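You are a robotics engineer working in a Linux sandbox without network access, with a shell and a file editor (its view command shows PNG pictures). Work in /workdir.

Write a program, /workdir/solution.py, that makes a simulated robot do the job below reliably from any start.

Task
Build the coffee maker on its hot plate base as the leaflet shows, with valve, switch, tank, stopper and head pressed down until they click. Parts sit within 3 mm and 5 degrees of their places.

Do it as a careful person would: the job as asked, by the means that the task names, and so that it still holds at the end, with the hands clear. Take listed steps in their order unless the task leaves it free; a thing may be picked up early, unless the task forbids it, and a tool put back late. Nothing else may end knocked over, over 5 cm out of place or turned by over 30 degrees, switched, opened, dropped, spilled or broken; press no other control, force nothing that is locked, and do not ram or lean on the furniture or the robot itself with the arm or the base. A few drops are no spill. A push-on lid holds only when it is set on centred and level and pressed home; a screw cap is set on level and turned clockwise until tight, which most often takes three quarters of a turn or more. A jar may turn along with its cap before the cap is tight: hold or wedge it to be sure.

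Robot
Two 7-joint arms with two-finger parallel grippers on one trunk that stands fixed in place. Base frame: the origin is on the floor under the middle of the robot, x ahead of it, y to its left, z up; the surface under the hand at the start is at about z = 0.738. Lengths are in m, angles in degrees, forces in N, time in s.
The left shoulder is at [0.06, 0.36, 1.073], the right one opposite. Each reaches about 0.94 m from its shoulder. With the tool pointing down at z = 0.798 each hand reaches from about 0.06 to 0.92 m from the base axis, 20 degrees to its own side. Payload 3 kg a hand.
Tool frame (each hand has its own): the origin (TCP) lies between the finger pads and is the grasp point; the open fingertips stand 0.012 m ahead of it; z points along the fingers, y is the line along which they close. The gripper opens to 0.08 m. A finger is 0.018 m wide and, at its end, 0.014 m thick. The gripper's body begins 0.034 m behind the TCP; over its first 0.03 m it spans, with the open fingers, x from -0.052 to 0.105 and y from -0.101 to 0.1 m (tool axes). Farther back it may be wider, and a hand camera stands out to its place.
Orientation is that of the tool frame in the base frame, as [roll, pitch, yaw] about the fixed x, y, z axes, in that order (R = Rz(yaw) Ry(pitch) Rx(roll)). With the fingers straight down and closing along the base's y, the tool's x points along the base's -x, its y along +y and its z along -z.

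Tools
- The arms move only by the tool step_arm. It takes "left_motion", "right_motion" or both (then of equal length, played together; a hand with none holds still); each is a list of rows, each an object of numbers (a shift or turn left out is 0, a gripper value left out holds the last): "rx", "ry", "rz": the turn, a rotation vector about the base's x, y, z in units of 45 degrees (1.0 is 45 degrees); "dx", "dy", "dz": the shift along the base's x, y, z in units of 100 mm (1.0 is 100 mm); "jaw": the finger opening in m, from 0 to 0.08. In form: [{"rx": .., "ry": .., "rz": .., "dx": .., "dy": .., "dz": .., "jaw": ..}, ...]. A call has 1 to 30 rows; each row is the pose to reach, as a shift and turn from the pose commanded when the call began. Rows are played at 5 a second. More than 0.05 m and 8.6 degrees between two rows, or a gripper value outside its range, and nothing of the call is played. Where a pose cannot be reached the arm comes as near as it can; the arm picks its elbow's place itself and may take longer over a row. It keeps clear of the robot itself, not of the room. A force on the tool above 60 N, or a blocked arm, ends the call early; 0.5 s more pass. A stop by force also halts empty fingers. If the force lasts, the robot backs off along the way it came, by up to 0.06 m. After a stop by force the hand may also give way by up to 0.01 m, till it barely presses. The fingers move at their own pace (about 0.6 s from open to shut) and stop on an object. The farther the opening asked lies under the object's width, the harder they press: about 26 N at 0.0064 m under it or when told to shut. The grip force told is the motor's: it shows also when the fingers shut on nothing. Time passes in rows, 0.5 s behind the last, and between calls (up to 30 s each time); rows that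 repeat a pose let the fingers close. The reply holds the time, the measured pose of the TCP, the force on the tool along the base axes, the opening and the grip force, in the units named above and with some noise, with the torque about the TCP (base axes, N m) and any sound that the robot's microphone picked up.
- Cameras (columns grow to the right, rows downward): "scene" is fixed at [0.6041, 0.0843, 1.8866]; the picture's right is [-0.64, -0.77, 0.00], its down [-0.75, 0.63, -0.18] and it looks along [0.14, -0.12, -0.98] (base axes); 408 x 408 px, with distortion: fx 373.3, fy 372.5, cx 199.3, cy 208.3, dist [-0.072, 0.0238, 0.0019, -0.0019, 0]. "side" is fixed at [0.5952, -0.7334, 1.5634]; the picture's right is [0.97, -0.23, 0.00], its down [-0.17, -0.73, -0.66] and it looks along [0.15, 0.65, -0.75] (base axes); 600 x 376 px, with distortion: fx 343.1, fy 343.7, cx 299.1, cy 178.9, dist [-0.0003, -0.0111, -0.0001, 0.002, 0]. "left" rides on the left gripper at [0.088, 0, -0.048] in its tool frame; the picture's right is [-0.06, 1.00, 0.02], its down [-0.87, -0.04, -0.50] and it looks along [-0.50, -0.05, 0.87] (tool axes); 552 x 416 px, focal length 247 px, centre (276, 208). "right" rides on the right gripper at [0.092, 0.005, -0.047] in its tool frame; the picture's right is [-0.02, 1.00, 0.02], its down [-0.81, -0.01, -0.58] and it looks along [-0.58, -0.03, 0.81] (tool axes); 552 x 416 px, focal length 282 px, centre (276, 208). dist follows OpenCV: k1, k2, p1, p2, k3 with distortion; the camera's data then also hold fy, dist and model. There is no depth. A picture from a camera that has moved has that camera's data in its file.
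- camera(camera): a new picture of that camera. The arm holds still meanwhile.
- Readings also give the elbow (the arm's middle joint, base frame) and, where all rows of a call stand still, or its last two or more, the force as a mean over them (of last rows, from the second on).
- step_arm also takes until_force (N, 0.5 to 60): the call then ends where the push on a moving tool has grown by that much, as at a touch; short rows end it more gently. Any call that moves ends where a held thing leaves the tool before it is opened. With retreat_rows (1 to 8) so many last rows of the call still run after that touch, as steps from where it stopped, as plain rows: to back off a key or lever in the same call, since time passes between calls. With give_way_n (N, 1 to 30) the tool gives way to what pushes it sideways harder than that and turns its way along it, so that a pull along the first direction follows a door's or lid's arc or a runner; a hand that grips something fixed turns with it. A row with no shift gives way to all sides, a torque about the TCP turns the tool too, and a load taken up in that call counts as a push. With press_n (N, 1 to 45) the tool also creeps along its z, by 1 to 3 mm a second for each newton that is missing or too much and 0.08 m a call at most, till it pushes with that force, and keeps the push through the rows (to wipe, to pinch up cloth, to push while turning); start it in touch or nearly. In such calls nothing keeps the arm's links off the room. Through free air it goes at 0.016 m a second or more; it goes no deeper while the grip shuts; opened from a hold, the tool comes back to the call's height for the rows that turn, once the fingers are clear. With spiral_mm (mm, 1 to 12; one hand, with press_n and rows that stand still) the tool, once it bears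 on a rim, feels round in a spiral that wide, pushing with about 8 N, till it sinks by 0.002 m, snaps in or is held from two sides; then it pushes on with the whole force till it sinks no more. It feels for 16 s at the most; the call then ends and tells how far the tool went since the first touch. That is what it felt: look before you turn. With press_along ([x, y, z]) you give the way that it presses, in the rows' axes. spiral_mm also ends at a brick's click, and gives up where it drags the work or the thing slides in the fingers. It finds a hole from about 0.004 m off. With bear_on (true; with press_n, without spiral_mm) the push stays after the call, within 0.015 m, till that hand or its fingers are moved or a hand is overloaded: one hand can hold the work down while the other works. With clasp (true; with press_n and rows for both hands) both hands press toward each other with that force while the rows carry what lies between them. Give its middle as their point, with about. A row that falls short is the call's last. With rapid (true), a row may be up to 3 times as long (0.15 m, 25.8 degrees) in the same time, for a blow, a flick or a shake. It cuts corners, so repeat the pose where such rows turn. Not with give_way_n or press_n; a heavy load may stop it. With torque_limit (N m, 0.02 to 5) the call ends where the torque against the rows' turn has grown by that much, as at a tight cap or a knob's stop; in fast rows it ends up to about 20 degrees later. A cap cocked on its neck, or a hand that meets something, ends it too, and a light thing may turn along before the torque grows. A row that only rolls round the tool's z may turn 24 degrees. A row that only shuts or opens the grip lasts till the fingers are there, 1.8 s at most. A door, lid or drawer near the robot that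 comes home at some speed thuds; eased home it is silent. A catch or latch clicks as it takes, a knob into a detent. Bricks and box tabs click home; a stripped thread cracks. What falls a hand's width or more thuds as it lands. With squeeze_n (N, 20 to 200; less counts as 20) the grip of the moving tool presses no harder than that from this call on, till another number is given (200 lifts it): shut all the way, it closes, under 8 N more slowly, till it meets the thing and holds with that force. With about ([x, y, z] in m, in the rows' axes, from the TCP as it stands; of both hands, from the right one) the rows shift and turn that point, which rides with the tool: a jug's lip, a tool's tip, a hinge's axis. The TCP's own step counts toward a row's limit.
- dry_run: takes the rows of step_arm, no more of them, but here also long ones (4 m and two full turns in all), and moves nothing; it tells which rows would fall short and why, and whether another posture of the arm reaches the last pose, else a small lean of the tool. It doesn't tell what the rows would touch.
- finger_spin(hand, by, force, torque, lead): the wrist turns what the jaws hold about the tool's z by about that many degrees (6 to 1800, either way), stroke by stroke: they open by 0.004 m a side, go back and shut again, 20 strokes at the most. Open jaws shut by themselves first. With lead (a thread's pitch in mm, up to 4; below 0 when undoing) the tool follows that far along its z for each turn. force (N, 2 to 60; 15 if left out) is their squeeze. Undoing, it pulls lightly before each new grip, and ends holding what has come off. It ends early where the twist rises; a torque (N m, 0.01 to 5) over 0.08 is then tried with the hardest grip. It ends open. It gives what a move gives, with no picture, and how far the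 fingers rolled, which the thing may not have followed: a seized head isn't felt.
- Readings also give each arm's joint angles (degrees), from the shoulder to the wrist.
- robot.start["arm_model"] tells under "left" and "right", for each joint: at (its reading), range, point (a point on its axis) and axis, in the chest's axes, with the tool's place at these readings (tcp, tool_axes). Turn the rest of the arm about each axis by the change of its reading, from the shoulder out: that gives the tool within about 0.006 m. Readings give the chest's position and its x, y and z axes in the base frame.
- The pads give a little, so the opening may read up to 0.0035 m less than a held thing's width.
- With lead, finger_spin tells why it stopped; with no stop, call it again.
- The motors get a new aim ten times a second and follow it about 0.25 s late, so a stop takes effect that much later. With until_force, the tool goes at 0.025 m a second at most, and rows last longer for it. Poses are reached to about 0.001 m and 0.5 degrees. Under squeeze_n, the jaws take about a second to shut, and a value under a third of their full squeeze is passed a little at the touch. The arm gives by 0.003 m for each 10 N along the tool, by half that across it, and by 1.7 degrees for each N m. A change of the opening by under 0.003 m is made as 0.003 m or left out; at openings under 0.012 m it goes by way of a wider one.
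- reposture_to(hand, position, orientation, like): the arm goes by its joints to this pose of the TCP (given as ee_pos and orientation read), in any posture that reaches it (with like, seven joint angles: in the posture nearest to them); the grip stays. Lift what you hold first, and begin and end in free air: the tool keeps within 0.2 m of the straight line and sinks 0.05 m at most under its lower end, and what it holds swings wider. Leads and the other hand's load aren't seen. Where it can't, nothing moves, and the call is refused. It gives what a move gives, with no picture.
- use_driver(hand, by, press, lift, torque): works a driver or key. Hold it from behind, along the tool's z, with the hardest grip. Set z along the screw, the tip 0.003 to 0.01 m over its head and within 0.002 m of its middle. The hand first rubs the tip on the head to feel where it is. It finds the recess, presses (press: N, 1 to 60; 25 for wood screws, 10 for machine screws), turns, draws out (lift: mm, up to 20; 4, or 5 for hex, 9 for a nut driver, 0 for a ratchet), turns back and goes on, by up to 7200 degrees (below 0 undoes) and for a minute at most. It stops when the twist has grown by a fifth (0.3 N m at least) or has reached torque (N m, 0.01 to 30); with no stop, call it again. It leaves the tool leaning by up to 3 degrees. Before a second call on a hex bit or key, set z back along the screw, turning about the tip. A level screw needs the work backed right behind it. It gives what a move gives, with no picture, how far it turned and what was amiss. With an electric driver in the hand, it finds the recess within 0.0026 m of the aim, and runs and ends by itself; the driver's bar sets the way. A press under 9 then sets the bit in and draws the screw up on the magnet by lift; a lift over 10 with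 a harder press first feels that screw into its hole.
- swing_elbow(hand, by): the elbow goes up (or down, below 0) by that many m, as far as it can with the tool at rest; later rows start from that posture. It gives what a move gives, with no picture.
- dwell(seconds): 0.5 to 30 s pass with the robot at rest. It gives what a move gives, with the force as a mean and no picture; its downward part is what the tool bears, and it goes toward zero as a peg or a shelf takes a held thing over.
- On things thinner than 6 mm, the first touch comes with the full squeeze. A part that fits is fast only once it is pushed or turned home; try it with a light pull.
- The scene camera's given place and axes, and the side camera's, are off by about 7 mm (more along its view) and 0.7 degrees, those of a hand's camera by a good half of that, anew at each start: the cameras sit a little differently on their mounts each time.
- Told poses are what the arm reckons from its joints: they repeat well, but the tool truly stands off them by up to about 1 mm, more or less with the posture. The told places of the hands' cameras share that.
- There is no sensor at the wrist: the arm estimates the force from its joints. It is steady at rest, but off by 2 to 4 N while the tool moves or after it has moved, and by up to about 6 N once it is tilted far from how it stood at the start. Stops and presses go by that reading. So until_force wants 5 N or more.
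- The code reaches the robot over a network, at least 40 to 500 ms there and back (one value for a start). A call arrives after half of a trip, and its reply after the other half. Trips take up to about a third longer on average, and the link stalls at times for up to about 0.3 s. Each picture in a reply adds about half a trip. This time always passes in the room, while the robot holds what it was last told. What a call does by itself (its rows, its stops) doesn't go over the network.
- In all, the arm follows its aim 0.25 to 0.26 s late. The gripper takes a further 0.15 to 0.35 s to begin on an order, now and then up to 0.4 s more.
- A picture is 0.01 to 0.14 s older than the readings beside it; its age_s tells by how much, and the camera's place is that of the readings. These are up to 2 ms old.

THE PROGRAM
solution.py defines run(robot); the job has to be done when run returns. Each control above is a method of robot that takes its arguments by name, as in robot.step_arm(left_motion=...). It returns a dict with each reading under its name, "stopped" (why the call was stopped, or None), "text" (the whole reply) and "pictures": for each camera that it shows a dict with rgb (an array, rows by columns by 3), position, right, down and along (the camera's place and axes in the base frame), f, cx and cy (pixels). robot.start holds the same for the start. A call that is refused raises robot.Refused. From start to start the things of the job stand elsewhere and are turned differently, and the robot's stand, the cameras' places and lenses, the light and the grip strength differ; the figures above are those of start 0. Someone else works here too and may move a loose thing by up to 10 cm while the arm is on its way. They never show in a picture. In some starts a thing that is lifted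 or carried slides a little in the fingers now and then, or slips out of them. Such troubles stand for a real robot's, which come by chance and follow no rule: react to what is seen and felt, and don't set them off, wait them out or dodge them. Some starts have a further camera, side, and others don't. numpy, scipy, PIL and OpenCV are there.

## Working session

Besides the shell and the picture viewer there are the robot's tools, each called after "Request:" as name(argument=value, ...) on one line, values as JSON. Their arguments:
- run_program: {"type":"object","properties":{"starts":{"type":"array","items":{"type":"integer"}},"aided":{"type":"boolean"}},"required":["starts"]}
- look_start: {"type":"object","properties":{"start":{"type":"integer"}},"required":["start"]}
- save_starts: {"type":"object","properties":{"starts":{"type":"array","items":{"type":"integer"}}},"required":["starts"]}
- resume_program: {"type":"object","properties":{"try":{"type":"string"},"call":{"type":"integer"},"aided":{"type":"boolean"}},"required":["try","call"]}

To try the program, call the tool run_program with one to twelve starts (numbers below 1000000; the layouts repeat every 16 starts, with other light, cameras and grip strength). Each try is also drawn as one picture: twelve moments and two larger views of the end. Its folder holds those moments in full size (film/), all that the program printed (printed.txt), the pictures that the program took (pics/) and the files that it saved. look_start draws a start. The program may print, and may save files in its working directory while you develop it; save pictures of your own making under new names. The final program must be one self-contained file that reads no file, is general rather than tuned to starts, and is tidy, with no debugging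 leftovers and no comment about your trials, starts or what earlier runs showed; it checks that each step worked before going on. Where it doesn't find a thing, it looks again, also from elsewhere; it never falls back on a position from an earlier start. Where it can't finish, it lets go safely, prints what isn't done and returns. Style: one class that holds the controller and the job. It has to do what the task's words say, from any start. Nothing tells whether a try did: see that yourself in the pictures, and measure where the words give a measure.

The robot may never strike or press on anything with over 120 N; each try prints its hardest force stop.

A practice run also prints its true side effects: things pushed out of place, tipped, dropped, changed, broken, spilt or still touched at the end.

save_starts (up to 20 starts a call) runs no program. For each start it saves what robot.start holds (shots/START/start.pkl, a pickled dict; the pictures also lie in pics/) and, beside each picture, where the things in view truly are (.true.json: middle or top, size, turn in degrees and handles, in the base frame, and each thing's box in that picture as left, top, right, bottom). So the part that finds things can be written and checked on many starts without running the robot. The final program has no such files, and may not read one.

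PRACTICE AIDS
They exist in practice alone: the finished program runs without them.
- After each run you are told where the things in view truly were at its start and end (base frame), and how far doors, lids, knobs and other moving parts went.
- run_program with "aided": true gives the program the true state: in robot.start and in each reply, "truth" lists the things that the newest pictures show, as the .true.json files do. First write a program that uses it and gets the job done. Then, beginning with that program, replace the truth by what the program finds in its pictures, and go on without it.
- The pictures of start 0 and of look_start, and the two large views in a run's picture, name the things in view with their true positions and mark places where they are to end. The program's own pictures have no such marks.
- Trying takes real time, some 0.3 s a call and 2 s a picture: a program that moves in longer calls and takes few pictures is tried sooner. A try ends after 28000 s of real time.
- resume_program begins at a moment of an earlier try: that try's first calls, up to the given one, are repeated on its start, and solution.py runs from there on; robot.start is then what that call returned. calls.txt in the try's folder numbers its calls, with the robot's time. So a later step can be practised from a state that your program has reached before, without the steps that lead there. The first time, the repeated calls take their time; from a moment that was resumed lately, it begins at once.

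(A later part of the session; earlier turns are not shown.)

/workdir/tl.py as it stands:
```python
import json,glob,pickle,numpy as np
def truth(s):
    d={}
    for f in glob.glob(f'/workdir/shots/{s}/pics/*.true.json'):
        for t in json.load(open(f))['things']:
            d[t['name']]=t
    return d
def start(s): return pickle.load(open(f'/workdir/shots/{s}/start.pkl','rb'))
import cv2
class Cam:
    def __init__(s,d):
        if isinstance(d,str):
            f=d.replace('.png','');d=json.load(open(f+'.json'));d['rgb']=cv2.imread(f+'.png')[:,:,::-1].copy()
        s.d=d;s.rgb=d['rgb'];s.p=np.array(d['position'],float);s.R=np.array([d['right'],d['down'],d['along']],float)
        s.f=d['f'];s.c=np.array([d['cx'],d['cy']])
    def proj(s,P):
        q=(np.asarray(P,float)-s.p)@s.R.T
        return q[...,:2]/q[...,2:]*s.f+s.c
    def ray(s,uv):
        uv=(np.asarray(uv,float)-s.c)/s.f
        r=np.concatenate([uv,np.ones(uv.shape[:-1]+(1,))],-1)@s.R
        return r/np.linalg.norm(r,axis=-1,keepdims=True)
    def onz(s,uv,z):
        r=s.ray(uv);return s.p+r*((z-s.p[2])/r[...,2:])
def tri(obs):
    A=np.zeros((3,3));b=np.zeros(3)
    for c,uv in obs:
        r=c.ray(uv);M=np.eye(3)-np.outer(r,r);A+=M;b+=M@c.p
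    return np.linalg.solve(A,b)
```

```bash
cd /workdir && cat build.py dev/log.py dev/x3.py sm.py lg.py ih.py crop.py rep.py; ls; ls runs* | tail -30
```

```text
import sys,glob
parts=['src/a_shapes.py','src/a2_consts.py']+sorted(glob.glob('src/[b-h]_*.py'))
s=''.join(open(f).read() for f in parts).rstrip('\n')+'\n'
import os,pickle,base64,zlib
if os.environ.get('RES'):
    r,n=os.environ['RES'].split(':');S=pickle.load(open(f'runs/{r}/states.pkl','rb'))
    s+='\nRESUME=%r,%r\n'%(int(n),base64.b64encode(zlib.compress(pickle.dumps({**S[int(n)],'backdrop':pickle.dumps(S['backdrop'].astype('f4').round())}))))
if len(sys.argv)>1: s+='\n\n'+''.join(open(f).read()+'\n' for f in ['dev/log.py']+sys.argv[1:])
else: s+='\n\ndef run(robot):\n    CoffeeMakerJob(robot).run()\n'
open('solution.py','w').write(s);compile(s,'solution.py','exec');print(len(s.splitlines()),'lines')
import pickle,time,traceback
np.set_printoptions(precision=2,suppress=True,linewidth=200)
LONG=dict(base='hot plate base',tube='riser tube',jug='steel jug',cone='filter cone',mesh='mesh filter',arm='spray arm',cover='top cover',valve='inlet valve',switch='rocker switch',tank='water tank',stopper='jug stopper',head='brew head')
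def f1(v): return '['+' '.join('%.1f'%a for a in np.ravel(v))+']'
class Logged(CoffeeMakerJob):
    def __init__(s,robot):
        s.n=0;s.out=open('log.txt','w');s.full=open('texts.txt','w');s.truth={t['name']:t for t in robot.start.get('truth',[])};s.t0=time.process_time();s.states={}
        robot.start.setdefault('arm_model',{h:{'point':[[.06,.36*g,0]]} for h,g in SIDES.items()})
        super().__init__(robot);s.resumed='RESUME' in globals()
        if s.resumed:
            import base64,zlib
            s.n=RESUME[0];vars(s).update({k:pickle.loads(v) for k,v in pickle.loads(zlib.decompress(base64.b64decode(RESUME[1]))).items()});s.set_scale(s.scale)
    def log(s,*a): print(*a,file=s.out,flush=True)
    def six(s,p): return f1(np.r_[p[:3,3],s.rotation(p)])
    def call(s,control,**a):
        s.states[s.n]={k:pickle.dumps(v) for k,v in vars(s).items() if k in('poses','mounts','scale','table','built','held','brackets','aims','lost','room','clicked')}
        s.states[s.n]['reply']=pickle.dumps({k:v for k,v in s.reply.items() if k!='pictures'})
        s.states['backdrop']=s.backdrop
        r=super().call(control,**a);s.n+=1
        print(s.n,control,r['text'],file=s.full,flush=True)
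        for t in r.get('truth',[]): s.truth[t['name']]=t
        h=a.get('hand') or ('left' if 'left_motion' in a else 'right')
        extra={k:v for k,v in r.items() if not k.startswith(('left','right','chest')) and k not in('text','time','pictures','truth') and v}
        if 'stopped' in extra: extra['stopped']=extra['stopped'].split('): ',1)[-1].replace('the force on the tool changed by as much as was asked','TOUCH').split('; the commanded')[0]
        if control=='camera': s.log('  #%d cam'%s.n,a['camera'],extra or '')
        elif control=='dry_run': s.log('  #%d dry'%s.n,extra)
        else:
            rows=a.get(h+'_motion',[{}])
            s.log('  #%d'%s.n,control[:4],h[0],len(rows),f1([rows[-1].get(k,0)*100 for k in('dx','dy','dz')]),{k:v for k,v in a.items() if 'motion' not in k and control=='step_arm'} or '','->',f1(s.tool(h)[:3,3]),'F',f1(s.force(h)),'w%.1f'%s.width(h),'g%.0f'%r[h+'_finger_force'],'q',*[int(q) for q in r[h+'_joint angles'][2:]],extra or '')
        return r
    def dump(s): pickle.dump(s.states,open('states.pkl','wb'))
    def true_pose(s,n):
        t=s.truth[LONG[n]];c=s.models[n].centre
        return s.shift(*np.array(t['centre'])*1000)@s.turn(z=t['yaw'])@s.shift(*-c)
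import sys
_print=print
class X(Logged):
    def note(s,*a): s.log('>',s.n,*a)
    def fit(s,g,views,slack,*a,**k):
        f=super().fit(g,views,slack,*a,**k);who=sys._getframe(1).f_code.co_name;n=next(iter(g))
        if who!='search' and (who!='check_loose' or f.count>25 and f.score<.5):
            fr=k.get('frame',g[n]);s.log('   ',who,n,'%.2f'%f.score,f.count,s.six(inv(fr)@f.pose@inv(g[n])@fr))
        return f
    def search(s,n,*a,**k):
        f=super().search(n,*a,**k);s.log('    search',n,'%.2f'%f.score,f.count,s.six(f.pose));return f
    def survey(s):
        if s.resumed: return
        super().survey()
        if s.truth: s.note('survey scale %.3f/%.3f table %.1f/%.0f'%(s.scale,s.truth[LONG['base']]['size'][0]/.211,s.table,s.truth[LONG['base']]['foot_top_z'][0]*1000))
    def where(s,tag):
        if s.held: s.log('   ',tag,s.six(inv(s.seat(s.held.name))@s.carried()),'true',s.rel(s.held.name))
    def rel(s,n):
        if LONG[n] not in s.truth: return ''
        b=s.true_pose('base');t=s.truth[LONG[n]];k=s.poses;s.poses={'base':b}
        for m in PARTS: s.poses[m]=s.seat(m)
        p=s.poses[n];s.poses=k
        return f1(np.r_[s.apply(inv(p),np.array(t['centre'])*1000)-s.models[n].centre,t['tilt'],0 if PARTS[n].round else (t['yaw']-s.yaw(b)+180)%360-180])
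    def pick(s,n,p,spot=None):
        s.note('pick',n,p.hand,'%.0f'%p.cost,s.six(p.pick.pose@DOWN),'' if spot is None else 'to '+s.six(spot));super().pick(n,p,spot)
    def descend(s,t):
        s.where('over');h=super().descend(t);s.where('down');return h
    def review(s,h,n):
        super().review(h,n);s.note('review',n,s.six(inv(s.seat(n))@s.poses[n]),'true',s.rel(n),s.clicked)
    def advance(s,n):
        try: return super().advance(n)
        except Exception as e: s.note('TROUBLE',n,str(e)[:200]);raise
    def install(s,n):
        if n not in s.built: super().install(n)
def run(robot):
    s=X(robot)
    try: s.run()
    except Exception: traceback.print_exc(file=s.out);print('CRASH')
    if s.truth:
        s.call('camera',camera='scene');s.note('END',*[n+s.rel(n) for n in s.built[1:]],'cpu %.0f'%(time.process_time()-s.t0))
    s.dump();s.out.flush()
import sys,re,glob
# sm.py RUNGLOB : one compact paragraph per try
for d in sorted(glob.glob(f'runs/{sys.argv[1]}*')):
    o=[];cur=''
    for l in open(d+'/log.txt'):
        w=l.split()
        if l.startswith('>'):
            if w[2]=='pick': o.append('|%s@%s%s'%(w[3][:3],w[1],w[4][0])+('>' if ' to ' in l else ''))
            elif w[2]=='TROUBLE': o.append('!%s:%s'%(w[1],' '.join(w[4:])[-48:]))
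            elif w[2]=='END':
                E=[(n,[float(x) for x in v.split()]) for n,v in re.findall(r'(\w+)\[(.*?)\]',l)]
                o.append('\n   END %d %s cpu%s'%(len(E),[(n,v) for n,v in E if (v[0]**2+v[1]**2+v[2]**2)**.5>2.2 or max(v[3],abs(v[4]))>2],w[-1]))
            elif w[2] not in('review','survey'): o.append('<%s>'%' '.join(w[1:])[:90])
        elif w[:1]==['down']: o.append('%.0f'%float(w[3]))
        elif 'spiral_mm' in l: o.append('S')
        elif 'Error' in l or 'Traceback' in l: o.append(l.strip())
        if "'heard'" in l: o.append(re.search(r"'heard': '(.*?)'",l)[1].replace('snap','*'))
    print(d[5:],' '.join(o))
import sys,re,glob
# lg.py RUN from to : compact log between calls
a,b=int(sys.argv[2]),int(sys.argv[3]);n=0
for l in open(glob.glob(f'runs/{sys.argv[1]}/log.txt')[0]):
    m=re.match(r'  #(\d+)',l)
    if m: n=int(m[1])
    if a<=n<=b:
        l=re.sub(r", 'stopped in row.*",'}',l.strip());l=re.sub(r'-?0\.0\b','0',l) if 0 else re.sub(r'(?<![\d.])-?0\.0\b','0',l)
        if len(sys.argv)<5: l=re.sub(r' q [-\d ]+',' ',l)
        print(l.replace('step ','').replace("'until_force'",'u').replace("'stopped': ",'')[:260])
import sys,re,glob,numpy as np
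# in-hand error (true - believed) at first 'over' per pick, if notable
for d in sorted(glob.glob(f'runs/{sys.argv[1]}*')):
    cur=None
    for l in open(d+'/log.txt'):
        w=l.split()
        if l.startswith('>') and w[2]=='pick': cur=None if ' to ' in l else w[3]+'@'+w[1];G=[]
        elif cur and w[0]=='check_grip': G.append(l)
        elif cur and w[0]=='over':
            a,b=[np.array(x.split(),float) for x in re.findall(r'\[(.*?)\]',l)];e=b[:3]-a[:3]
            if np.hypot(*e[:2])>1.7 or abs(e[2]-.5)>1.3 or b[3]>1: print(d[5:],cur,e.round(1),'tilt',b[3],*[g.split()[2] for g in G[-2:]],G[-1][G[-1].index('['):].strip())
            cur=None
from rv import *
# crop.py RUN size cols n:name[:r] ...
R=Run(sys.argv[1]);ims=[]
for a in sys.argv[4:]:
    n,name,*raw=a.split(':');n=int(n);j=R.job(n);v=R.view(j,n)
    if j.held: j.poses[j.held.name]=v.tool@j.held.pose if v.camera==j.held.hand else j.tool(j.held.hand)@j.held.pose
    im=overlay(j,v,[] if raw else [name],crop=name,size=int(sys.argv[2]));cv2.putText(im,a,(3,14),0,.5,(255,255,0),1);ims.append(im)
sheet(ims,int(sys.argv[3]))
def rep(f,*pairs):
    f='/workdir/'+f;s=open(f).read()
    for a,b in zip(pairs[::2],pairs[1::2]):
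        assert s.count(a)==1,(s.count(a),a)
        s=s.replace(a,b)
    open(f,'w').write(s)
_lib.py
ba.pkl
ba.py
ba_old.pkl
build.py
cal0.py
crop.py
dev
explib.py
ih.py
lay.py
lg.py
mont.py
mount10.npy
off.py
pics
rect.py
rep.py
runs
rv.py
shots
sm.py
solution.py
src
start0
t1.py
t2.py
t3.py
t4.py
t5.py
t6.py
t7.py
t8.py
t9.py
tl.py
tplan.py
002_start10
003_start10
004_start10
006_start10
007_start0
007_start1
007_start11
007_start12
007_start13
007_start2
007_start3
007_start4
007_start5
007_start6
007_start7
007_start8
008_start10
009_start10
010_start10
011_start10
012_start10
013_start10
014_start10
015_start100
015_start101
015_start102
015_start103
```

View /workdir/start0/pics/000_scene.png

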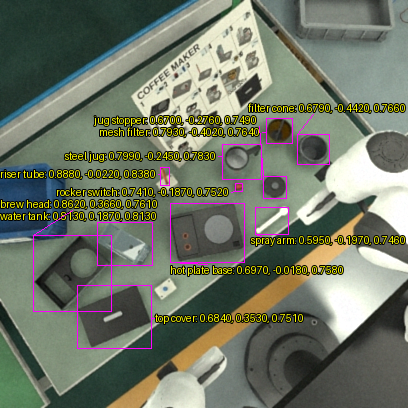

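```bash
cd /workdir && python3 sm.py 015; python3 ih.py 015; grep -h END runs/015*/log.txt; cat rv.py off.py
```

```text
015_start100 |jug@32r> -36 |swi@51r * 1 |val@77l 12 S 5 6 6 6 7 7 |val@123l !135:the base is not where it was -2 * |tub@176l -0 |tan@201l 178 178 178 178 178 178 178 166 2 * |jug@295r -0 |sto@322r 1 * |hea@350l 2 * |con@384r -0 |mes@411r 0 |arm@436r 2 2 |cov@464l 2 
   END 11 [('jug', [-2.2, 0.8, -0.4, 0.0, 0.0]), ('stopper', [-2.2, 0.4, -0.5, 0.0, 0.0]), ('mesh', [-1.6, 1.5, 0.9, 0.0, 0.0])] cpu112
015_start101 |swi@32r 3 * |val@64l 11 7 8 5 8 5 * |tub@121l -1 |tan@146l 175 1 * |jug@181r !193:the jug slipped out |jug@199r -1 |sto@224r 2 * |hea@253l 23 S 23 !274:it did not go in 30 S 30 !283:it did not go in 36 S 29 !292:it did not go in 34 S 32 !301:it did not go in 35 S 32 !310:it did not go in 36 S 37 !319:it did not go in !322:the base is not where it was !331:the base is not where it was thud 
   END 6 [('jug', [0.0, -3.3, -0.7, 0.0, -12.0])] cpu83
015_start102 |swi@32r 8 10 2 * |val@67l !79:the valve slipped out !122:cannot find the valve !164:cannot find the valve !206:cannot find the valve !248:cannot find the valve !290:cannot find the valve !332:cannot find the valve !374:cannot find the valve 
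   END 1 [] cpu75
015_start103 |swi@32l 16 S 3 * |val@66r 4 * |tub@97l 0 |tan@124l 171 2 * |jug@162r 4 |sto@190r 1 * |hea@222l 1 * |con@255r 1 |mes@283r> -151 |mes@300r !310:the mesh slipped out |mes@316r 1 |arm@341l 13 3 3 |arm@378l 2 2 |cov@404l 1 
   END 11 [('stopper', [-2.5, 0.5, -0.1, 0.0, 0.0]), ('mesh', [-2.8, 0.5, 0.9, 0.0, 0.0])] cpu110
015_start100 switch@51 [ 2.  -1.7 -0.3] tilt 0.0 0.82 0.87 [-0.8 0.0 0.8 -0.0 3.7 -0.1]
015_start100 valve@77 [-0.6  0.4  0.9] tilt 3.0 1.00 1.00 [0.3 0.0 -0.2 0.0 0.2 -0.0]
015_start100 valve@123 [-1.7  0.7 -9.9] tilt 4.0 0.16 0.32 [2.6 0.1 8.9 -0.3 6.4 0.2]
015_start100 tank@201 [-2.2  0.2 -0.5] tilt 2.0 0.99 0.99 [0.2 0.0 -0.1 0.0 -0.1 -0.2]
015_start100 stopper@322 [-2.   0.4 -0.4] tilt 0.0 0.81 0.85 [-0.8 0.0 1.2 -0.0 -0.3 0.0]
015_start100 mesh@411 [-1.6  0.6  1.1] tilt 1.0 0.95 0.95 [0.2 0.0 -0.1 -0.0 0.4 0.0]
015_start101 switch@32 [ 1.   2.3 -0.8] tilt 0.0 0.85 0.88 [2.2 -0.1 -1.5 0.3 7.5 -0.2]
015_start101 valve@64 [-0.6  1.   0.4] tilt 4.0 1.00 1.00 [0.9 0.0 -0.6 0.0 0.5 0.0]
015_start101 stopper@224 [-0.6 -0.2 -1.6] tilt 0.0 0.82 0.85 [-1.0 -0.0 1.0 -0.1 0.9 0.0]
015_start101 head@253 [  0.3   0.5 -21.7] tilt 0.0 0.00 0.01 [0.3 -0.0 0.7 -0.0 -1.4 0.0]
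015_start102 switch@32 [ 0.3 -1.2  0.4] tilt 4.0 1.00 1.00 [-0.2 -0.0 0.1 -0.0 0.4 0.0]
015_start103 switch@32 [0.8 2.5 0.3] tilt 1.0 0.90 0.92 [-0.3 0.0 0.0 0.1 2.0 -0.1]
015_start103 jug@162 [-1.5  0.1 -1.7] tilt 2.0 0.78 0.80 [-0.1 -0.0 0.7 0.1 -0.2 -0.1]
015_start103 stopper@190 [-1.7  0.4  0.7] tilt 1.0 0.83 0.83 [-0.5 0.0 0.5 -0.1 0.2 0.0]
015_start103 mesh@316 [-1.9  0.4 -0.3] tilt 0.0 0.87 0.88 [0.1 -0.0 0.6 -0.2 0.4 -0.0]
015_start103 arm@341 [ 1.8  0.  -0.2] tilt 1.0 0.83 1.00 [2.7 0.2 -1.4 -0.2 2.6 0.5]
> 497 END switch[1.3 0.4 0.7 0.0 0.0] valve[0.1 -0.1 -0.7 0.0 0.0] tube[-0.0 0.5 -0.4 0.0 0.0] tank[-0.3 0.7 0.4 0.0 0.0] jug[-2.2 0.8 -0.4 0.0 0.0] stopper[-2.2 0.4 -0.5 0.0 0.0] head[-0.1 0.1 0.0 0.0 0.0] cone[-0.6 1.6 0.6 0.0 0.0] mesh[-1.6 1.5 0.9 0.0 0.0] arm[-0.2 0.2 2.0 1.0 0.0] cover[-0.2 0.9 1.3 0.0 0.0] cpu 112
> 334 END switch[0.9 0.4 0.1 0.0 0.0] valve[0.2 0.2 -0.4 0.0 0.0] tube[-0.5 0.2 -0.6 0.0 0.0] tank[-0.5 0.4 -0.4 0.0 0.0] jug[0.0 -3.3 -0.7 0.0 -12.0] stopper[0.4 0.5 -0.5 0.0 0.0] cpu 83
> 375 END switch[0.4 -0.5 1.3 0.0 0.0] cpu 75
> 434 END switch[-0.2 -0.7 1.4 0.0 0.0] valve[-0.6 -0.2 0.9 1.0 0.0] tube[0.2 -0.6 0.5 0.0 0.0] tank[-0.1 0.5 0.5 0.0 0.0] jug[-2.0 -0.1 0.6 0.0 -1.0] stopper[-2.5 0.5 -0.1 0.0 0.0] head[-0.1 0.1 0.2 0.0 0.0] cone[-0.8 0.7 0.6 0.0 0.0] mesh[-2.8 0.5 0.9 0.0 0.0] arm[0.3 -0.8 1.8 1.0 0.0] cover[-0.2 0.9 1.6 0.0 0.0] cpu 110
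from off import *
import os,re
class Run:
    def __init__(s,r):
        s.d=glob.glob(f'/workdir/runs/{r}')[0];s.S=pickle.load(open(s.d+'/states.pkl','rb'))
        cams=[int(l.split()[0]) for l in open(s.d+'/calls.txt') if l.strip().endswith('camera')]
        fs=sorted((f for f in glob.glob(s.d+'/pics/*.png') if not os.path.basename(f).startswith('000')),key=lambda f:int(os.path.basename(f).split('_')[0]))
        s.files=dict(zip(cams[::-1],fs[::-1]))
    def job(s,n):
        d={k:pickle.loads(v) for k,v in s.S[min(n,max(k for k in s.S if k!='backdrop'))].items()};j=mk(d['scale']);vars(j).update(d);return j
    def view(s,j,n):
        f=s.files[n];r=j.reply;j.reply=pickle.loads(s.S[n-1]['reply']);v=j.make_view('left' if 'left' in f else 'right',tl.Cam(f).d);j.reply=r;return v
if __name__=='__main__':
    R=Run(sys.argv[1]);k=float(sys.argv[2]);ims=[]
    for a in sys.argv[4:]:
        n=int(a.rstrip('r'));j=R.job(n);v=R.view(j,n)
        if j.held: j.poses[j.held.name]=j.tool(j.held.hand)@j.held.pose
        im=overlay(j,v,[] if a.endswith('r') else list(j.poses),k=k);cv2.putText(im,str(n),(3,14),0,.5,(255,255,0),1);ims.append(im)
    sheet(ims,int(sys.argv[3]))
import glob,pickle,json,sys,time,numpy as np,cv2
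import tl
np.set_printoptions(precision=2,suppress=True,linewidth=170)
SRC=''.join(open(f).read() for f in ['/workdir/src/a_shapes.py','/workdir/src/a2_consts.py']+sorted(glob.glob('/workdir/src/[b-h]_*.py')))
open('/workdir/_lib.py','w').write(SRC)
from _lib import *
import _lib
LONG=dict(base='hot plate base',tube='riser tube',jug='steel jug',cone='filter cone',mesh='mesh filter',arm='spray arm',cover='top cover',valve='inlet valve',switch='rocker switch',tank='water tank',stopper='jug stopper',head='brew head')
def mk(scale=1.,table=738.):
    j=CoffeeMakerJob.__new__(CoffeeMakerJob);j.mounts={h:np.eye(4) for h in SIDES};j.table=table;j.poses={};j.failed_grips=[];j.backdrop=np.zeros((1,3));j.brackets={};j.held=None;j.shoulders={h:np.array([60,360*s,1073.]) for h,s in SIDES.items()};j.set_scale(scale);return j
def tscale(T):
    r=tl.truth(10);return sum(sum(T[n]['size']) for n in LONG.values())/sum(sum(r[n]['size']) for n in LONG.values())
def tposes(j,T):
    o={}
    for n,l in LONG.items():
        if l not in T: continue
        t=T[l];c=j.models[n].centre
        o[n]=j.shift(*np.array(t['centre'])*1000)@j.turn(z=t['yaw'])@j.shift(-c[0],-c[1],-t['size'][2]*500)
    return o
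def overlay(j,v,names,poses=None,k=2,crop=None,size=None):
    poses={**j.poses,**(poses or {})}
    im=((v.rgb/255)**.65*255).astype(np.uint8);o=np.zeros(2)
    if crop:
        px=j.project(v,j.apply(poses[crop],j.models[crop].cloud))[0];px=np.clip(px,0,[551,415])
        c=(px.min(0)+px.max(0))/2;h=np.ptp(px,axis=0).max()/2+12;k=size/2/h;o=c-h
        im=cv2.warpAffine(im,np.array([[k,0,-o[0]*k],[0,k,-o[1]*k]]),(size,size),flags=cv2.INTER_CUBIC)
    else: im=cv2.warpAffine(im,np.array([[k,0,0],[0,k,0.]]),(int(552*k),int(416*k)),flags=cv2.INTER_CUBIC)
    for n in names:
        e=j.expected_edges(v,n,poses)
        if not len(e.points): continue
        px=j.project(v,e.points)[0];off,d=j.find_edges(v,px,e,2)
        for p,a,b in zip(px,off,d):
            cv2.circle(im,tuple(int(q) for q in (p-o)*k*16),20,(0,255,0) if abs(a)<1.2 and b>.5 else (255,0,255),-1,cv2.LINE_AA,4)
    return im[::-1,::-1].copy()
def sheet(ims,cols,out='/workdir/pics/m.png'):
    ims=list(ims)
    while len(ims)%cols: ims.append(ims[0]*0)
    cv2.imwrite(out,np.vstack([np.hstack(ims[i:i+cols]) for i in range(0,len(ims),cols)])[...,::-1])
def oldview(j,st,h,d):
    j.reply=st;rel=np.linalg.inv(j.make_view(h,st['pictures'][h]).told)@j.tool(h)
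    v=j.make_view(h,d);v.tool=v.told@rel;v.hands=[('finger',v.tool@j.turn(z=a)@j.shift(y=40)) for a in(0,180)];return v
def fileviews(j,files,s):
    st=tl.start(s);return [oldview(j,st,'left' if 'left' in f else 'right',tl.Cam(f).d) for f in files]
def surveyviews(j,s):
    st,o=pickle.load(open(f'/workdir/runs/007_start{s}/survey.pkl','rb'))
    return [oldview(j,st,h,r['pictures'][h]) for h,r in o if h!='scene']
```

```bash
cd /workdir && python3 -c "
import tl,json
T=tl.truth(10)
for k in ['hot plate base','steel jug','inlet valve']: print(json.dumps(T[k]))
print(list(T))
"; ls runs/015_start102; python3 lg.py 015_start102 66 82; python3 lg.py 015_start101 253 275; python3 lg.py 015_start101 186 194;  python3 lg.py 015_start103 304 311
```

```text
{"name": "hot plate base", "centre": [0.651, 0.054, 0.755], "size": [0.211, 0.147, 0.04], "yaw": -90.0, "tilt": 0, "foot_top_z": [0.735, 0.775], "box": [37, 141, 213, 236]}
{"name": "steel jug", "centre": [0.776, -0.159, 0.782], "size": [0.128, 0.088, 0.093], "yaw": -79.0, "tilt": 0, "foot_top_z": [0.735, 0.828], "box": [0, 229, 86, 300]}
{"name": "inlet valve", "centre": [0.599, 0.231, 0.755], "size": [0.015, 0.015, 0.033], "yaw": -89.0, "tilt": 0, "foot_top_z": [0.738, 0.771], "box": [241, 151, 252, 165]}
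['hot plate base', 'riser tube', 'steel jug', 'filter cone', 'mesh filter', 'spray arm', 'top cover', 'inlet valve', 'rocker switch', 'water tank', 'jug stopper', 'brew head', 'leaflet']
calls.txt
film
film.png
log.txt
pics
printed.txt
solution.py
states.pkl
texts.txt
#66 r 12 [-5.1 15.8 0]  -> [599.8 -66.1 880.4] F [1.5 -2.2 0.8] w79.5 g0 
#67 cam right
sight_machine base 0.95 641 [-0.7 0.8 0 0 0 0.2]
review switch 0.99 150 [-0.4 0.8 0.1 0 0 0.8]
review switch 0.99 149 [0.2 0.3 1.0 -0.1 0.1 0.4]
> 67 review switch [0.3 0.2 1.3 -0.1 -0.2 0.5] true [0.4 -0.5 1.3 0 0] True
> 67 pick valve left 10 [0 0 28.1 0 0 0]
#68 r 14 [-129.5 -353.5 227.3]  -> [469.8 -419.4 1107.4] F [-0.2 -0.4 0.1] w79.5 g0 
#69 repo r 1 [0 0 0]  -> [470.1 -419.5 1108.1] F [-0.2 -0.5 0.3] w79.5 g0 
#70 l 13 [143.5 -225.4 -279.0]  -> [613.6 194.1 829.3] F [-0.1 1.2 1.3] w23.9 g0 
#71 cam left
sight_part valve 0.93 74 [0.2 -0.5 0 0 0 0]
#72 l 6 [0.2 -0.5 -32.0]  -> [613.9 193.5 797.3] F [-0.2 0.9 1.5] w23.9 g0 
#73 cam left
sight_part valve 0.96 72 [-0.2 -0.1 0 0 0 0]
#74 l 3 [-0.2 -0.1 -4.0]  -> [613.3 193.6 793.2] F [-0.2 0.4 1.2] w23.9 g0 
#75 l 8 [0 0 -21.5] {u: 8} -> [613.8 193.5 771.4] F [-0.1 0.7 1.2] w23.9 g0 
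#76 l 3 [-0.3 0.3 -2.4] {u: 8} -> [612.7 194.0 769.6] F [-0.2 0.9 1.2] w23.9 g0 
#77 l 3 [0 0 0]  -> [612.8 194.0 769.6] F [-0.1 0.9 1.2] w13.2 g67 
#78 l 8 [0 0 60.0]  -> [613.2 194.5 829.0] F [-0.7 -0.1 1.1] w0 g51 {'the held thing left the tool'}
#79 cam left
> 79 TROUBLE valve the valve slipped out
#80 l 7 [-75.2 -10.5 124.3]  -> [537.6 184.5 953.6] F [-0.9 -1.1 0.9] w79.9 g0 
#81 cam left
#82 l 12 [28.9 71.0 0]  -> [566.8 255.1 953.5] F [0.5 0.4 0] w79.9 g0 
#253 cam right
sight_machine base 0.81 910 [-0.4 0.1 0 0 0 0.1]
sight_tube tube 1.00 58 [0 0 0 0 0 0]
sight_machine jug 0.76 258 [-1.7 -1.0 0 0 0 -0.1]
review stopper 0.95 236 [-1.8 -1.2 -0.6 -0.4 0.3 0]
review stopper 0.95 235 [-0.1 0 -0.5 -0.4 0.2 0]
> 253 review stopper [-0.1 -0.1 -0.4 -0.5 0.2 -0.1] true [-1.8 -1.3 -0.5 0 0] True
> 253 pick head left 4 [-23.4 0 25.2 7.9 -7.9 89.8]
#254 r 16 [-138.1 -503.1 126.5]  -> [470.2 -420.2 1104.6] F [-1.0 -0.4 0.1] w80.0 g0 
#255 repo r 1 [0 0 0]  -> [470.3 -419.7 1104.5] F [0.2 -0.8 0.1] w80.0 g0 
#256 l 14 [347.7 80.1 -284.5]  -> [817.8 500.1 819.5] F [-1.5 -0.5 -1.1] w16.0 g0 
#257 cam left
sight_part head 0.88 599 [0.8 -0.1 0 0 0 0]
#258 l 6 [0 -0.8 -32.0]  -> [817.8 499.3 787.4] F [-1.0 -0.5 -0.9] w16.0 g0 
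#259 cam left
sight_part head 0.89 477 [-0.1 0 0 0 0 -0.1]
#260 l 3 [0 0.1 -4.0]  -> [817.5 499.4 783.5] F [-0.7 0.8 -1.5] w16.0 g0 
#261 l 8 [0 0 -21.5] {u: 8} -> [817.7 499.1 761.7] F [-0.1 0 -0.4] w16.0 g0 
#262 l 3 [-0.1 0.3 -2.3] {u: 8} -> [817.6 498.9 760.0] F [-1.4 0.1 0.4] w16.0 g0 
#263 l 3 [0 0 0]  -> [817.5 499.2 760.0] F [0.4 -0.3 1.1] w6.9 g29 
#264 l 8 [0 0 60.0]  -> [817.4 499.7 819.6] F [-0.2 -1.2 -1.6] w6.1 g29 
#265 cam left
check_grip head 0.04 116 [0 0 0 0 0 0]
check_grip head 0.04 150 [0 0 1.6 0.1 -0.1 0]
#266 l 30 [-99.9 -389.7 159.8]  -> [717.7 110.0 978.8] F [0.3 -1.0 -1.9] w6.0 g29 
#267 cam left
check_grip head 0.00 94 [0 0 0 0 0 0]
check_grip head 0.73 92 [-0.3 0 -1.6 0 3.9 -0.2]
sight_machine base 0.71 490 [1.2 0 0 0 0 0]
sight_tube tube 0.16 52 [0 0 0 -0.1 0.1 0]
sight_machine tank 0.89 188 [0 -0.1 0 0 0 0]
#268 l 6 [-0.3 -1.2 -19.6]  -> [717.7 109.5 963.2] F [-2.4 1.3 5.8] w6.1 g29 
#269 cam left
check_grip head 0.00 95 [0 0 0 0 0 0]
check_grip head 0.01 86 [0.3 0 0.7 0 -1.4 0]
sight_machine base 0.67 498 [0.1 0.3 0 0 0 0]
sight_tube tube 0.01 28 [0 0 0 0 0.1 0]
sight_machine tank 0.86 196 [-0.2 0 0 0 0 0]
#270 l 3 [0.2 0 -4.0] {u: 8} -> [717.8 109.5 963.1] F [-5.1 2.2 11.8] w6.1 g29 
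#271 l 5 [-0.2 -0.4 -7.6] {u: 8} -> [717.9 109.5 962.7] F [-2.2 -1.0 0.1] w6.1 g30 {'TOUCH'}
over [-0.6 0.4 23.0 0.2 -0.1 0.2] true [-0.3 0.9 1.3 0 0]
#272 l 19 [0 0 -31.0] {u: 6} -> [717.5 109.6 962.7] F [0.1 -1.7 -0.9] w6.1 g29 {'TOUCH'}
down [-0.6 0 23.0 0.2 -0.1 0.2] true [-0.3 0.9 1.3 0 0]
#273 l 3 [0 0 0] {'press_n': 10, 'spiral_mm': 3, 'press_along': [0, 0, -1]} -> [717.4 111.4 962.4] F [-0.7 2.0 6.1] w6.1 g29 {'the left tool went since the first touch': [-0.0001, 0.0021, -0.0002]}
over [-2.4 0.1 22.6 0.2 0.1 1.7] true [-0.1 -0.1 1.3 0 0]
#274 l 19 [0 0 -30.6] {u: 6} -> [717.1 111.6 962.6] F [1.3 -3.2 -0.3] w6.1 g29 {'TOUCH'}
down [-2.5 -0.2 22.8 0.3 0 1.7] true [-0.8 -1.3 1.3 0 0]
> 274 TROUBLE head it did not go in
#275 l 7 [0 0 40.0]  -> [716.5 113.1 1002.3] F [0.4 -2.1 -3.0] w6.1 g29 
#186 r 6 [-0.4 0.1 -32.0]  -> [825.6 -22.8 856.9] F [-0.3 0.8 -0.3] w14.9 g0 
#187 cam right
sight_part jug 0.81 290 [0 0 0 0 0 -0.1]
#188 r 3 [0 0 -4.0]  -> [825.7 -22.5 853.3] F [0.1 1.6 0.1] w14.9 g0 
#189 r 8 [0 0 -21.5] {u: 8} -> [825.6 -22.6 831.4] F [-0.3 1.5 -0.1] w14.9 g0 
#190 r 3 [0 0 -2.7] {u: 8} -> [825.5 -22.7 828.3] F [-1.3 1.2 0.4] w14.9 g0 
#191 r 3 [0 0 0]  -> [825.7 -22.8 828.6] F [-0.6 1.1 0.4] w5.9 g29 
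#192 r 8 [0 0 60.0]  -> [824.9 -22.7 879.1] F [-0.4 1.3 -0.1] w0 g23 {'the held thing left the tool'}
#193 cam right
> 193 TROUBLE jug the jug slipped out
#194 r 6 [-39.2 -75.7 72.5]  -> [785.4 -98.4 951.7] F [0.2 1.3 -1.5] w79.5 g0 
#304 cam right
sight_part mesh 0.98 745 [0.5 0.1 0 0 0 0.1]
#305 r 3 [0.1 -0.5 -4.0]  -> [740.2 -169.0 804.6] F [0.9 -0.6 -0.8] w17.1 g0 
#306 r 8 [0 0 -21.5] {u: 8} -> [740.0 -168.2 782.6] F [0.8 -0.2 -0.7] w17.1 g0 
#307 r 3 [-0.1 -0.4 -2.0] {u: 8} -> [740.2 -169.3 781.2] F [1.4 0.1 -1.5] w17.1 g0 
#308 r 3 [0 0 0]  -> [740.1 -169.2 781.2] F [1.4 0.2 -1.4] w6.7 g61 
#309 r 8 [0 0 60.0]  -> [739.3 -169.2 841.1] F [1.9 0.5 -1.1] w0 g45 {'the held thing left the tool'}
#310 cam right
> 310 TROUBLE mesh the mesh slipped out
#311 r 7 [-15.0 -83.9 111.1]  -> [723.9 -253.2 952.8] F [1.2 0.8 -1.4] w80.0 g0 
```

```bash
cd /workdir && python3 lg.py 015_start101 72 121 | grep -v "cam \|sight_\|check_" | cut -c1-170; python3 lg.py 015_start103 76 97 | grep -v "cam \|sight_\|check_" | cut -c1-170
```

```text
#72 l 8 [0 0 -21.5] {u: 8} -> [589.0 273.7 768.9] F [0 -0.5 -0.3] w24.0 g0 
#73 l 3 [-0.1 -0.1 -2.7] {u: 8} -> [589.2 273.4 766.3] F [-1.3 0.2 -0.8] w24.0 g0 
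#74 l 3 [0 0 0]  -> [589.2 273.4 766.4] F [-1.3 0.2 -0.8] w13.6 g29 
#75 l 8 [0 0 60.0]  -> [588.1 273.2 826.1] F [-0.8 -0.7 0.2] w13.6 g28 
#77 l 19 [103.8 -112.1 1.5]  -> [692.5 161.5 827.7] F [0.4 -0.7 -0.6] w13.6 g29 
#79 l 6 [0.1 -0.4 -18.0]  -> [692.3 161.7 809.9] F [-1.2 -1.6 0.2] w13.6 g29 
#81 l 3 [0.2 0 -4.0] {u: 8} -> [692.9 161.7 805.8] F [-1.5 -0.5 -0.4] w13.6 g30 
#82 l 3 [0 -0.6 -2.8] {u: 8} -> [692.4 160.4 803.0] F [-2.7 -1.2 -0.4] w13.6 g29 
#83 l 3 [0.4 0.3 -2.6] {u: 8} -> [692.7 160.5 800.0] F [-0.7 -0.9 0.6] w13.6 g29 
over [0.5 -0.1 18.2 0 -0.3 0.3] true [-0.1 0.9 18.6 4.0 0]
#84 l 17 [0 0 -26.2] {u: 6} -> [694.5 160.4 792.0] F [2.4 0.5 -0.1] w13.8 g29 {'TOUCH'}
#85 l 13 [0 0 -18.2] {u: 6} -> [694.4 160.4 792.5] F [1.5 -1.9 -0.3] w13.8 g29 {'TOUCH'}
down [0.2 1.6 10.7 0.1 -0.3 0.3] true [-0.3 1.9 10.6 5.0 0]
#86 l 3 [-0.1 0.2 2.3]  -> [693.1 160.9 793.9] F [0.5 -1.5 -1.2] w13.8 g29 
over [0 1.6 12.1 0.2 -0.3 0.3] true [-0.3 1.9 11.6 3.0 0]
#87 l 14 [0 0 -20.1] {u: 6} -> [693.5 160.7 792.0] F [-0.5 0.9 0.1] w13.8 g29 {'TOUCH'}
#88 l 13 [0 0 -18.2] {u: 6} -> [693.1 160.5 789.8] F [-0.5 -0.3 -3.0] w13.8 g29 {'TOUCH'}
#89 l 12 [0 0 -16.0] {u: 6} -> [693.2 160.5 789.2] F [-0.8 -0.1 -2.4] w13.8 g29 {'TOUCH'}
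down [0.4 1.8 7.4 0.3 -0.3 0.3] true [-0.3 1.9 7.6 4.0 0]
#90 l 5 [2.5 -0.6 5.1]  -> [695.2 160.3 793.7] F [-2.7 -1.5 -5.1] w13.8 g29 
over [0.1 1.1 11.9 0.1 -0.3 0.4] true [-0.6 2.8 9.6 8.0 0]
#91 l 13 [0 0 -19.9] {u: 6} -> [695.2 161.2 790.0] F [-1.3 -0.1 -0.5] w13.8 g29 {'TOUCH'}
#92 l 12 [0 0 -16.2] {u: 6} -> [695.3 161.2 790.0] F [-1.3 0 -0.3] w13.8 g29 {'TOUCH'}
down [-0.8 1.0 8.2 0.1 -0.2 0.4] true [0.3 0.7 8.6 7.0 0]
#93 l 5 [-3.8 0.9 4.2]  -> [691.9 160.9 794.0] F [-1.3 -0.1 -1.2] w13.8 g29 
over [0.4 1.5 12.3 -0.1 -0.4 0.4] true [-0.1 0.9 12.6 0 0]
#94 l 14 [0 0 -20.3] {u: 6} -> [691.8 161.2 792.2] F [-2.8 -0.8 1.7] w13.8 g29 {'TOUCH'}
#95 l 13 [0 0 -18.5] {u: 6} -> [691.8 161.2 786.9] F [-0.5 0.8 0.1] w13.8 g29 {'TOUCH'}
#96 l 10 [0 0 -13.2] {u: 6} -> [691.8 161.2 786.8] F [-0.2 0.7 0] w13.8 g29 {'TOUCH'}
down [0.1 1.4 5.1 -0.1 -0.4 0.4] true [-0.1 0.9 4.6 0 0]
#97 l 7 [5.0 -1.3 7.4]  -> [696.8 160.4 793.1] F [-2.2 -0.1 -4.3] w13.8 g29 
over [-0.4 1.4 11.4 0.3 -0.3 0.5] true [0 1.6 9.6 8.0 0]
#98 l 13 [0 0 -19.4] {u: 6} -> [696.8 160.9 789.2] F [-2.9 0.2 -1.1] w13.8 g29 {'TOUCH'}
#99 l 11 [0 0 -15.5] {u: 6} -> [696.8 160.9 789.2] F [-2.5 0.2 -0.7] w13.8 g29 {'TOUCH'}
down [-0.9 1.3 7.5 0.3 -0.3 0.5] true [-0.9 1.4 7.6 6.0 0]
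#100 l 5 [-2.5 0.6 5.1]  -> [694.4 160.4 794.8] F [-2.1 -1.2 -0.4] w13.8 g29 
over [0.3 1.6 13.0 0.2 -0.5 0.1] true [-0.7 0.4 13.6 1.0 0]
#101 l 14 [0 0 -21.0] {u: 6} -> [694.1 160.6 789.6] F [-0.5 -0.2 -4.9] w13.8 g30 {'TOUCH'}
#102 l 11 [0 0 -15.8] {u: 6} -> [694.3 160.6 787.1] F [-1.6 -0.2 -2.5] w13.8 g30 {'TOUCH'}
#103 l 10 [0 0 -13.3] {u: 6} -> [694.3 160.6 786.9] F [-1.5 -0.3 -2.1] w13.8 g29 {'TOUCH'}
down [0.1 1.5 5.1 0.1 -0.5 0.1] true [-0.7 0.4 5.6 1.0 0]
#104 l 3 [0 0 0]  -> [694.3 160.6 786.9] F [-1.6 -0.2 -1.9] w13.8 g29 
#105 l 3 [0 0 0]  -> [694.3 160.7 786.8] F [-1.6 -0.2 -1.6] w23.8 g0 
#106 l 8 [0 0 50.0]  -> [693.9 160.8 836.8] F [0 0.4 -1.4] w23.8 g0 
#107 l 5 [-16.0 -11.3 60.0]  -> [678.3 149.5 897.3] F [-1.0 -0.7 -2.1] w80.0 g0 
#109 l 8 [29.5 -75.0 -2.8]  -> [707.6 74.0 893.6] F [-2.0 -0.9 -1.7] w80.0 g0 
review valve 0.98 124 [-0.1 0.7 0.3 0 0 0]
review valve 0.87 122 [-1.1 1.1 3.4 -0.8 -0.6 0]
> 110 review valve [-0.7 1.1 5.3 0.1 -0.4 0.5] true [-0.7 0.4 5.6 1.0 0] False
#111 l 8 [-12.7 86.5 -49.5]  -> [694.7 160.7 844.4] F [-2.2 -0.5 -1.1] w0 g23 
#113 l 11 [-0.2 0.1 -35.0] {u: 8} -> [695.0 160.5 809.5] F [-1.7 -1.1 0.6] w0 g23 
#114 l 3 [0 0.2 -2.4] {u: 8} -> [695.2 161.4 807.5] F [-1.1 -1.0 0] w0 g22 
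#115 l 3 [-0.1 -0.5 -2.7] {u: 8} -> [694.9 159.9 804.3] F [-0.3 -1.2 -1.0] w0 g23 
#116 l 11 [0 0 -16.0] {u: 6} -> [695.2 160.2 803.0] F [-0.8 -0.7 0.1] w0 g23 {'TOUCH'}
#117 l 7 [-0.7 0.2 -5.0]  -> [695.2 160.1 802.6] F [-2.2 -0.2 8.3] w0 g22 
#118 l 7 [-0.9 0.3 -5.0]  -> [694.9 160.5 801.1] F [-2.2 0.7 13.3] w0 g23 
#119 l 7 [-0.9 0.4 -5.0]  -> [693.9 160.5 796.9] F [-3.7 -2.6 16.0] w0 g23 {'heard': 'snap'}
#120 l 5 [2.5 -0.9 8.8]  -> [694.8 160.2 797.0] F [-1.4 -3.0 -0.4] w0 g22 
#121 l 8 [0 0 50.0]  -> [694.4 160.6 846.7] F [-0.2 1.1 -2.0] w0 g23 
> 121 pick tube left 3 [0 0 179.5 -3.3 -24.9 -14.8]
#76 r 3 [0 0 0]  -> [598.2 249.6 766.1] F [-0.6 1.2 -1.5] w12.7 g61 
#77 r 8 [0 0 60.0]  -> [598.3 249.8 825.9] F [0.5 0.2 -0.4] w12.7 g61 
#79 r 17 [94.2 -102.6 0.1]  -> [692.6 146.9 825.6] F [1.1 0 -0.8] w12.7 g61 
#81 r 6 [-1.8 -2.0 -17.6]  -> [690.7 145.1 807.7] F [0.5 -0.2 -1.1] w12.7 g61 
#83 r 3 [-0.2 0 -4.0] {u: 8} -> [690.6 144.9 804.4] F [0.8 0.5 -1.3] w12.5 g61 
#84 r 3 [-0.2 0.1 -2.6] {u: 8} -> [690.1 145.2 801.8] F [0.5 1.1 -1.2] w12.5 g61 
#85 r 3 [0.1 -0.1 -2.5] {u: 8} -> [690.5 145.2 799.2] F [1.2 0.4 -0.7] w12.5 g62 
over [-0.3 0.2 18.2 0.1 0.1 0.1] true [0.4 -0.1 18.9 1.0 0]
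#86 r 17 [0 0 -26.2] {u: 6} -> [691.6 145.4 784.6] F [1.5 0.5 -1.3] w12.5 g61 {'TOUCH'}
#87 r 9 [0 0 -11.6] {u: 6} -> [690.7 145.0 784.5] F [1.1 -0.3 -0.9] w12.5 g61 {'TOUCH'}
down [0 0.6 3.5 0.3 0 0] true [0.4 -0.1 3.9 1.0 0]
#88 r 7 [-0.6 -0.5 -5.0]  -> [690.8 145.0 784.4] F [0.6 -0.9 6.6] w12.5 g61 
#89 r 7 [-0.6 -0.5 -5.0]  -> [690.4 145.1 780.5] F [1.9 1.2 7.7] w12.5 g62 {'heard': 'snap'}
#90 r 5 [1.2 1.0 5.9]  -> [690.6 145.2 780.6] F [0 0 0] w12.5 g61 
#91 r 3 [0 0 0.1]  -> [690.6 145.2 780.6] F [-0.1 -0.1 0] w12.5 g60 
#92 r 3 [0 0 0]  -> [690.5 145.2 780.5] F [-0.1 0 0] w23.6 g0 
#93 r 8 [0 0 50.0]  -> [690.4 145.0 830.7] F [0.6 0.8 -0.7] w23.6 g0 
#94 r 5 [-42.9 -7.1 42.5]  -> [647.7 137.8 873.6] F [1.2 0.4 -1.5] w80.0 g0 
#96 r 8 [70.1 -39.7 15.8]  -> [717.0 98.3 888.6] F [1.1 0.2 -0.6] w80.0 g0 
review valve 1.00 121 [0.2 -0.8 0.1 -0.2 -0.1 0]
review valve 1.00 121 [-0.1 0.2 -0.2 -0.3 -0.2 0]
> 97 review valve [-0.2 0.2 -0.3 -0.3 -0.3 -0.6] true [0.4 -0.1 0.9 2.0 0] True
> 97 pick tube left 4 [0 0 176.0 -3.3 -24.9 -14.8]
```

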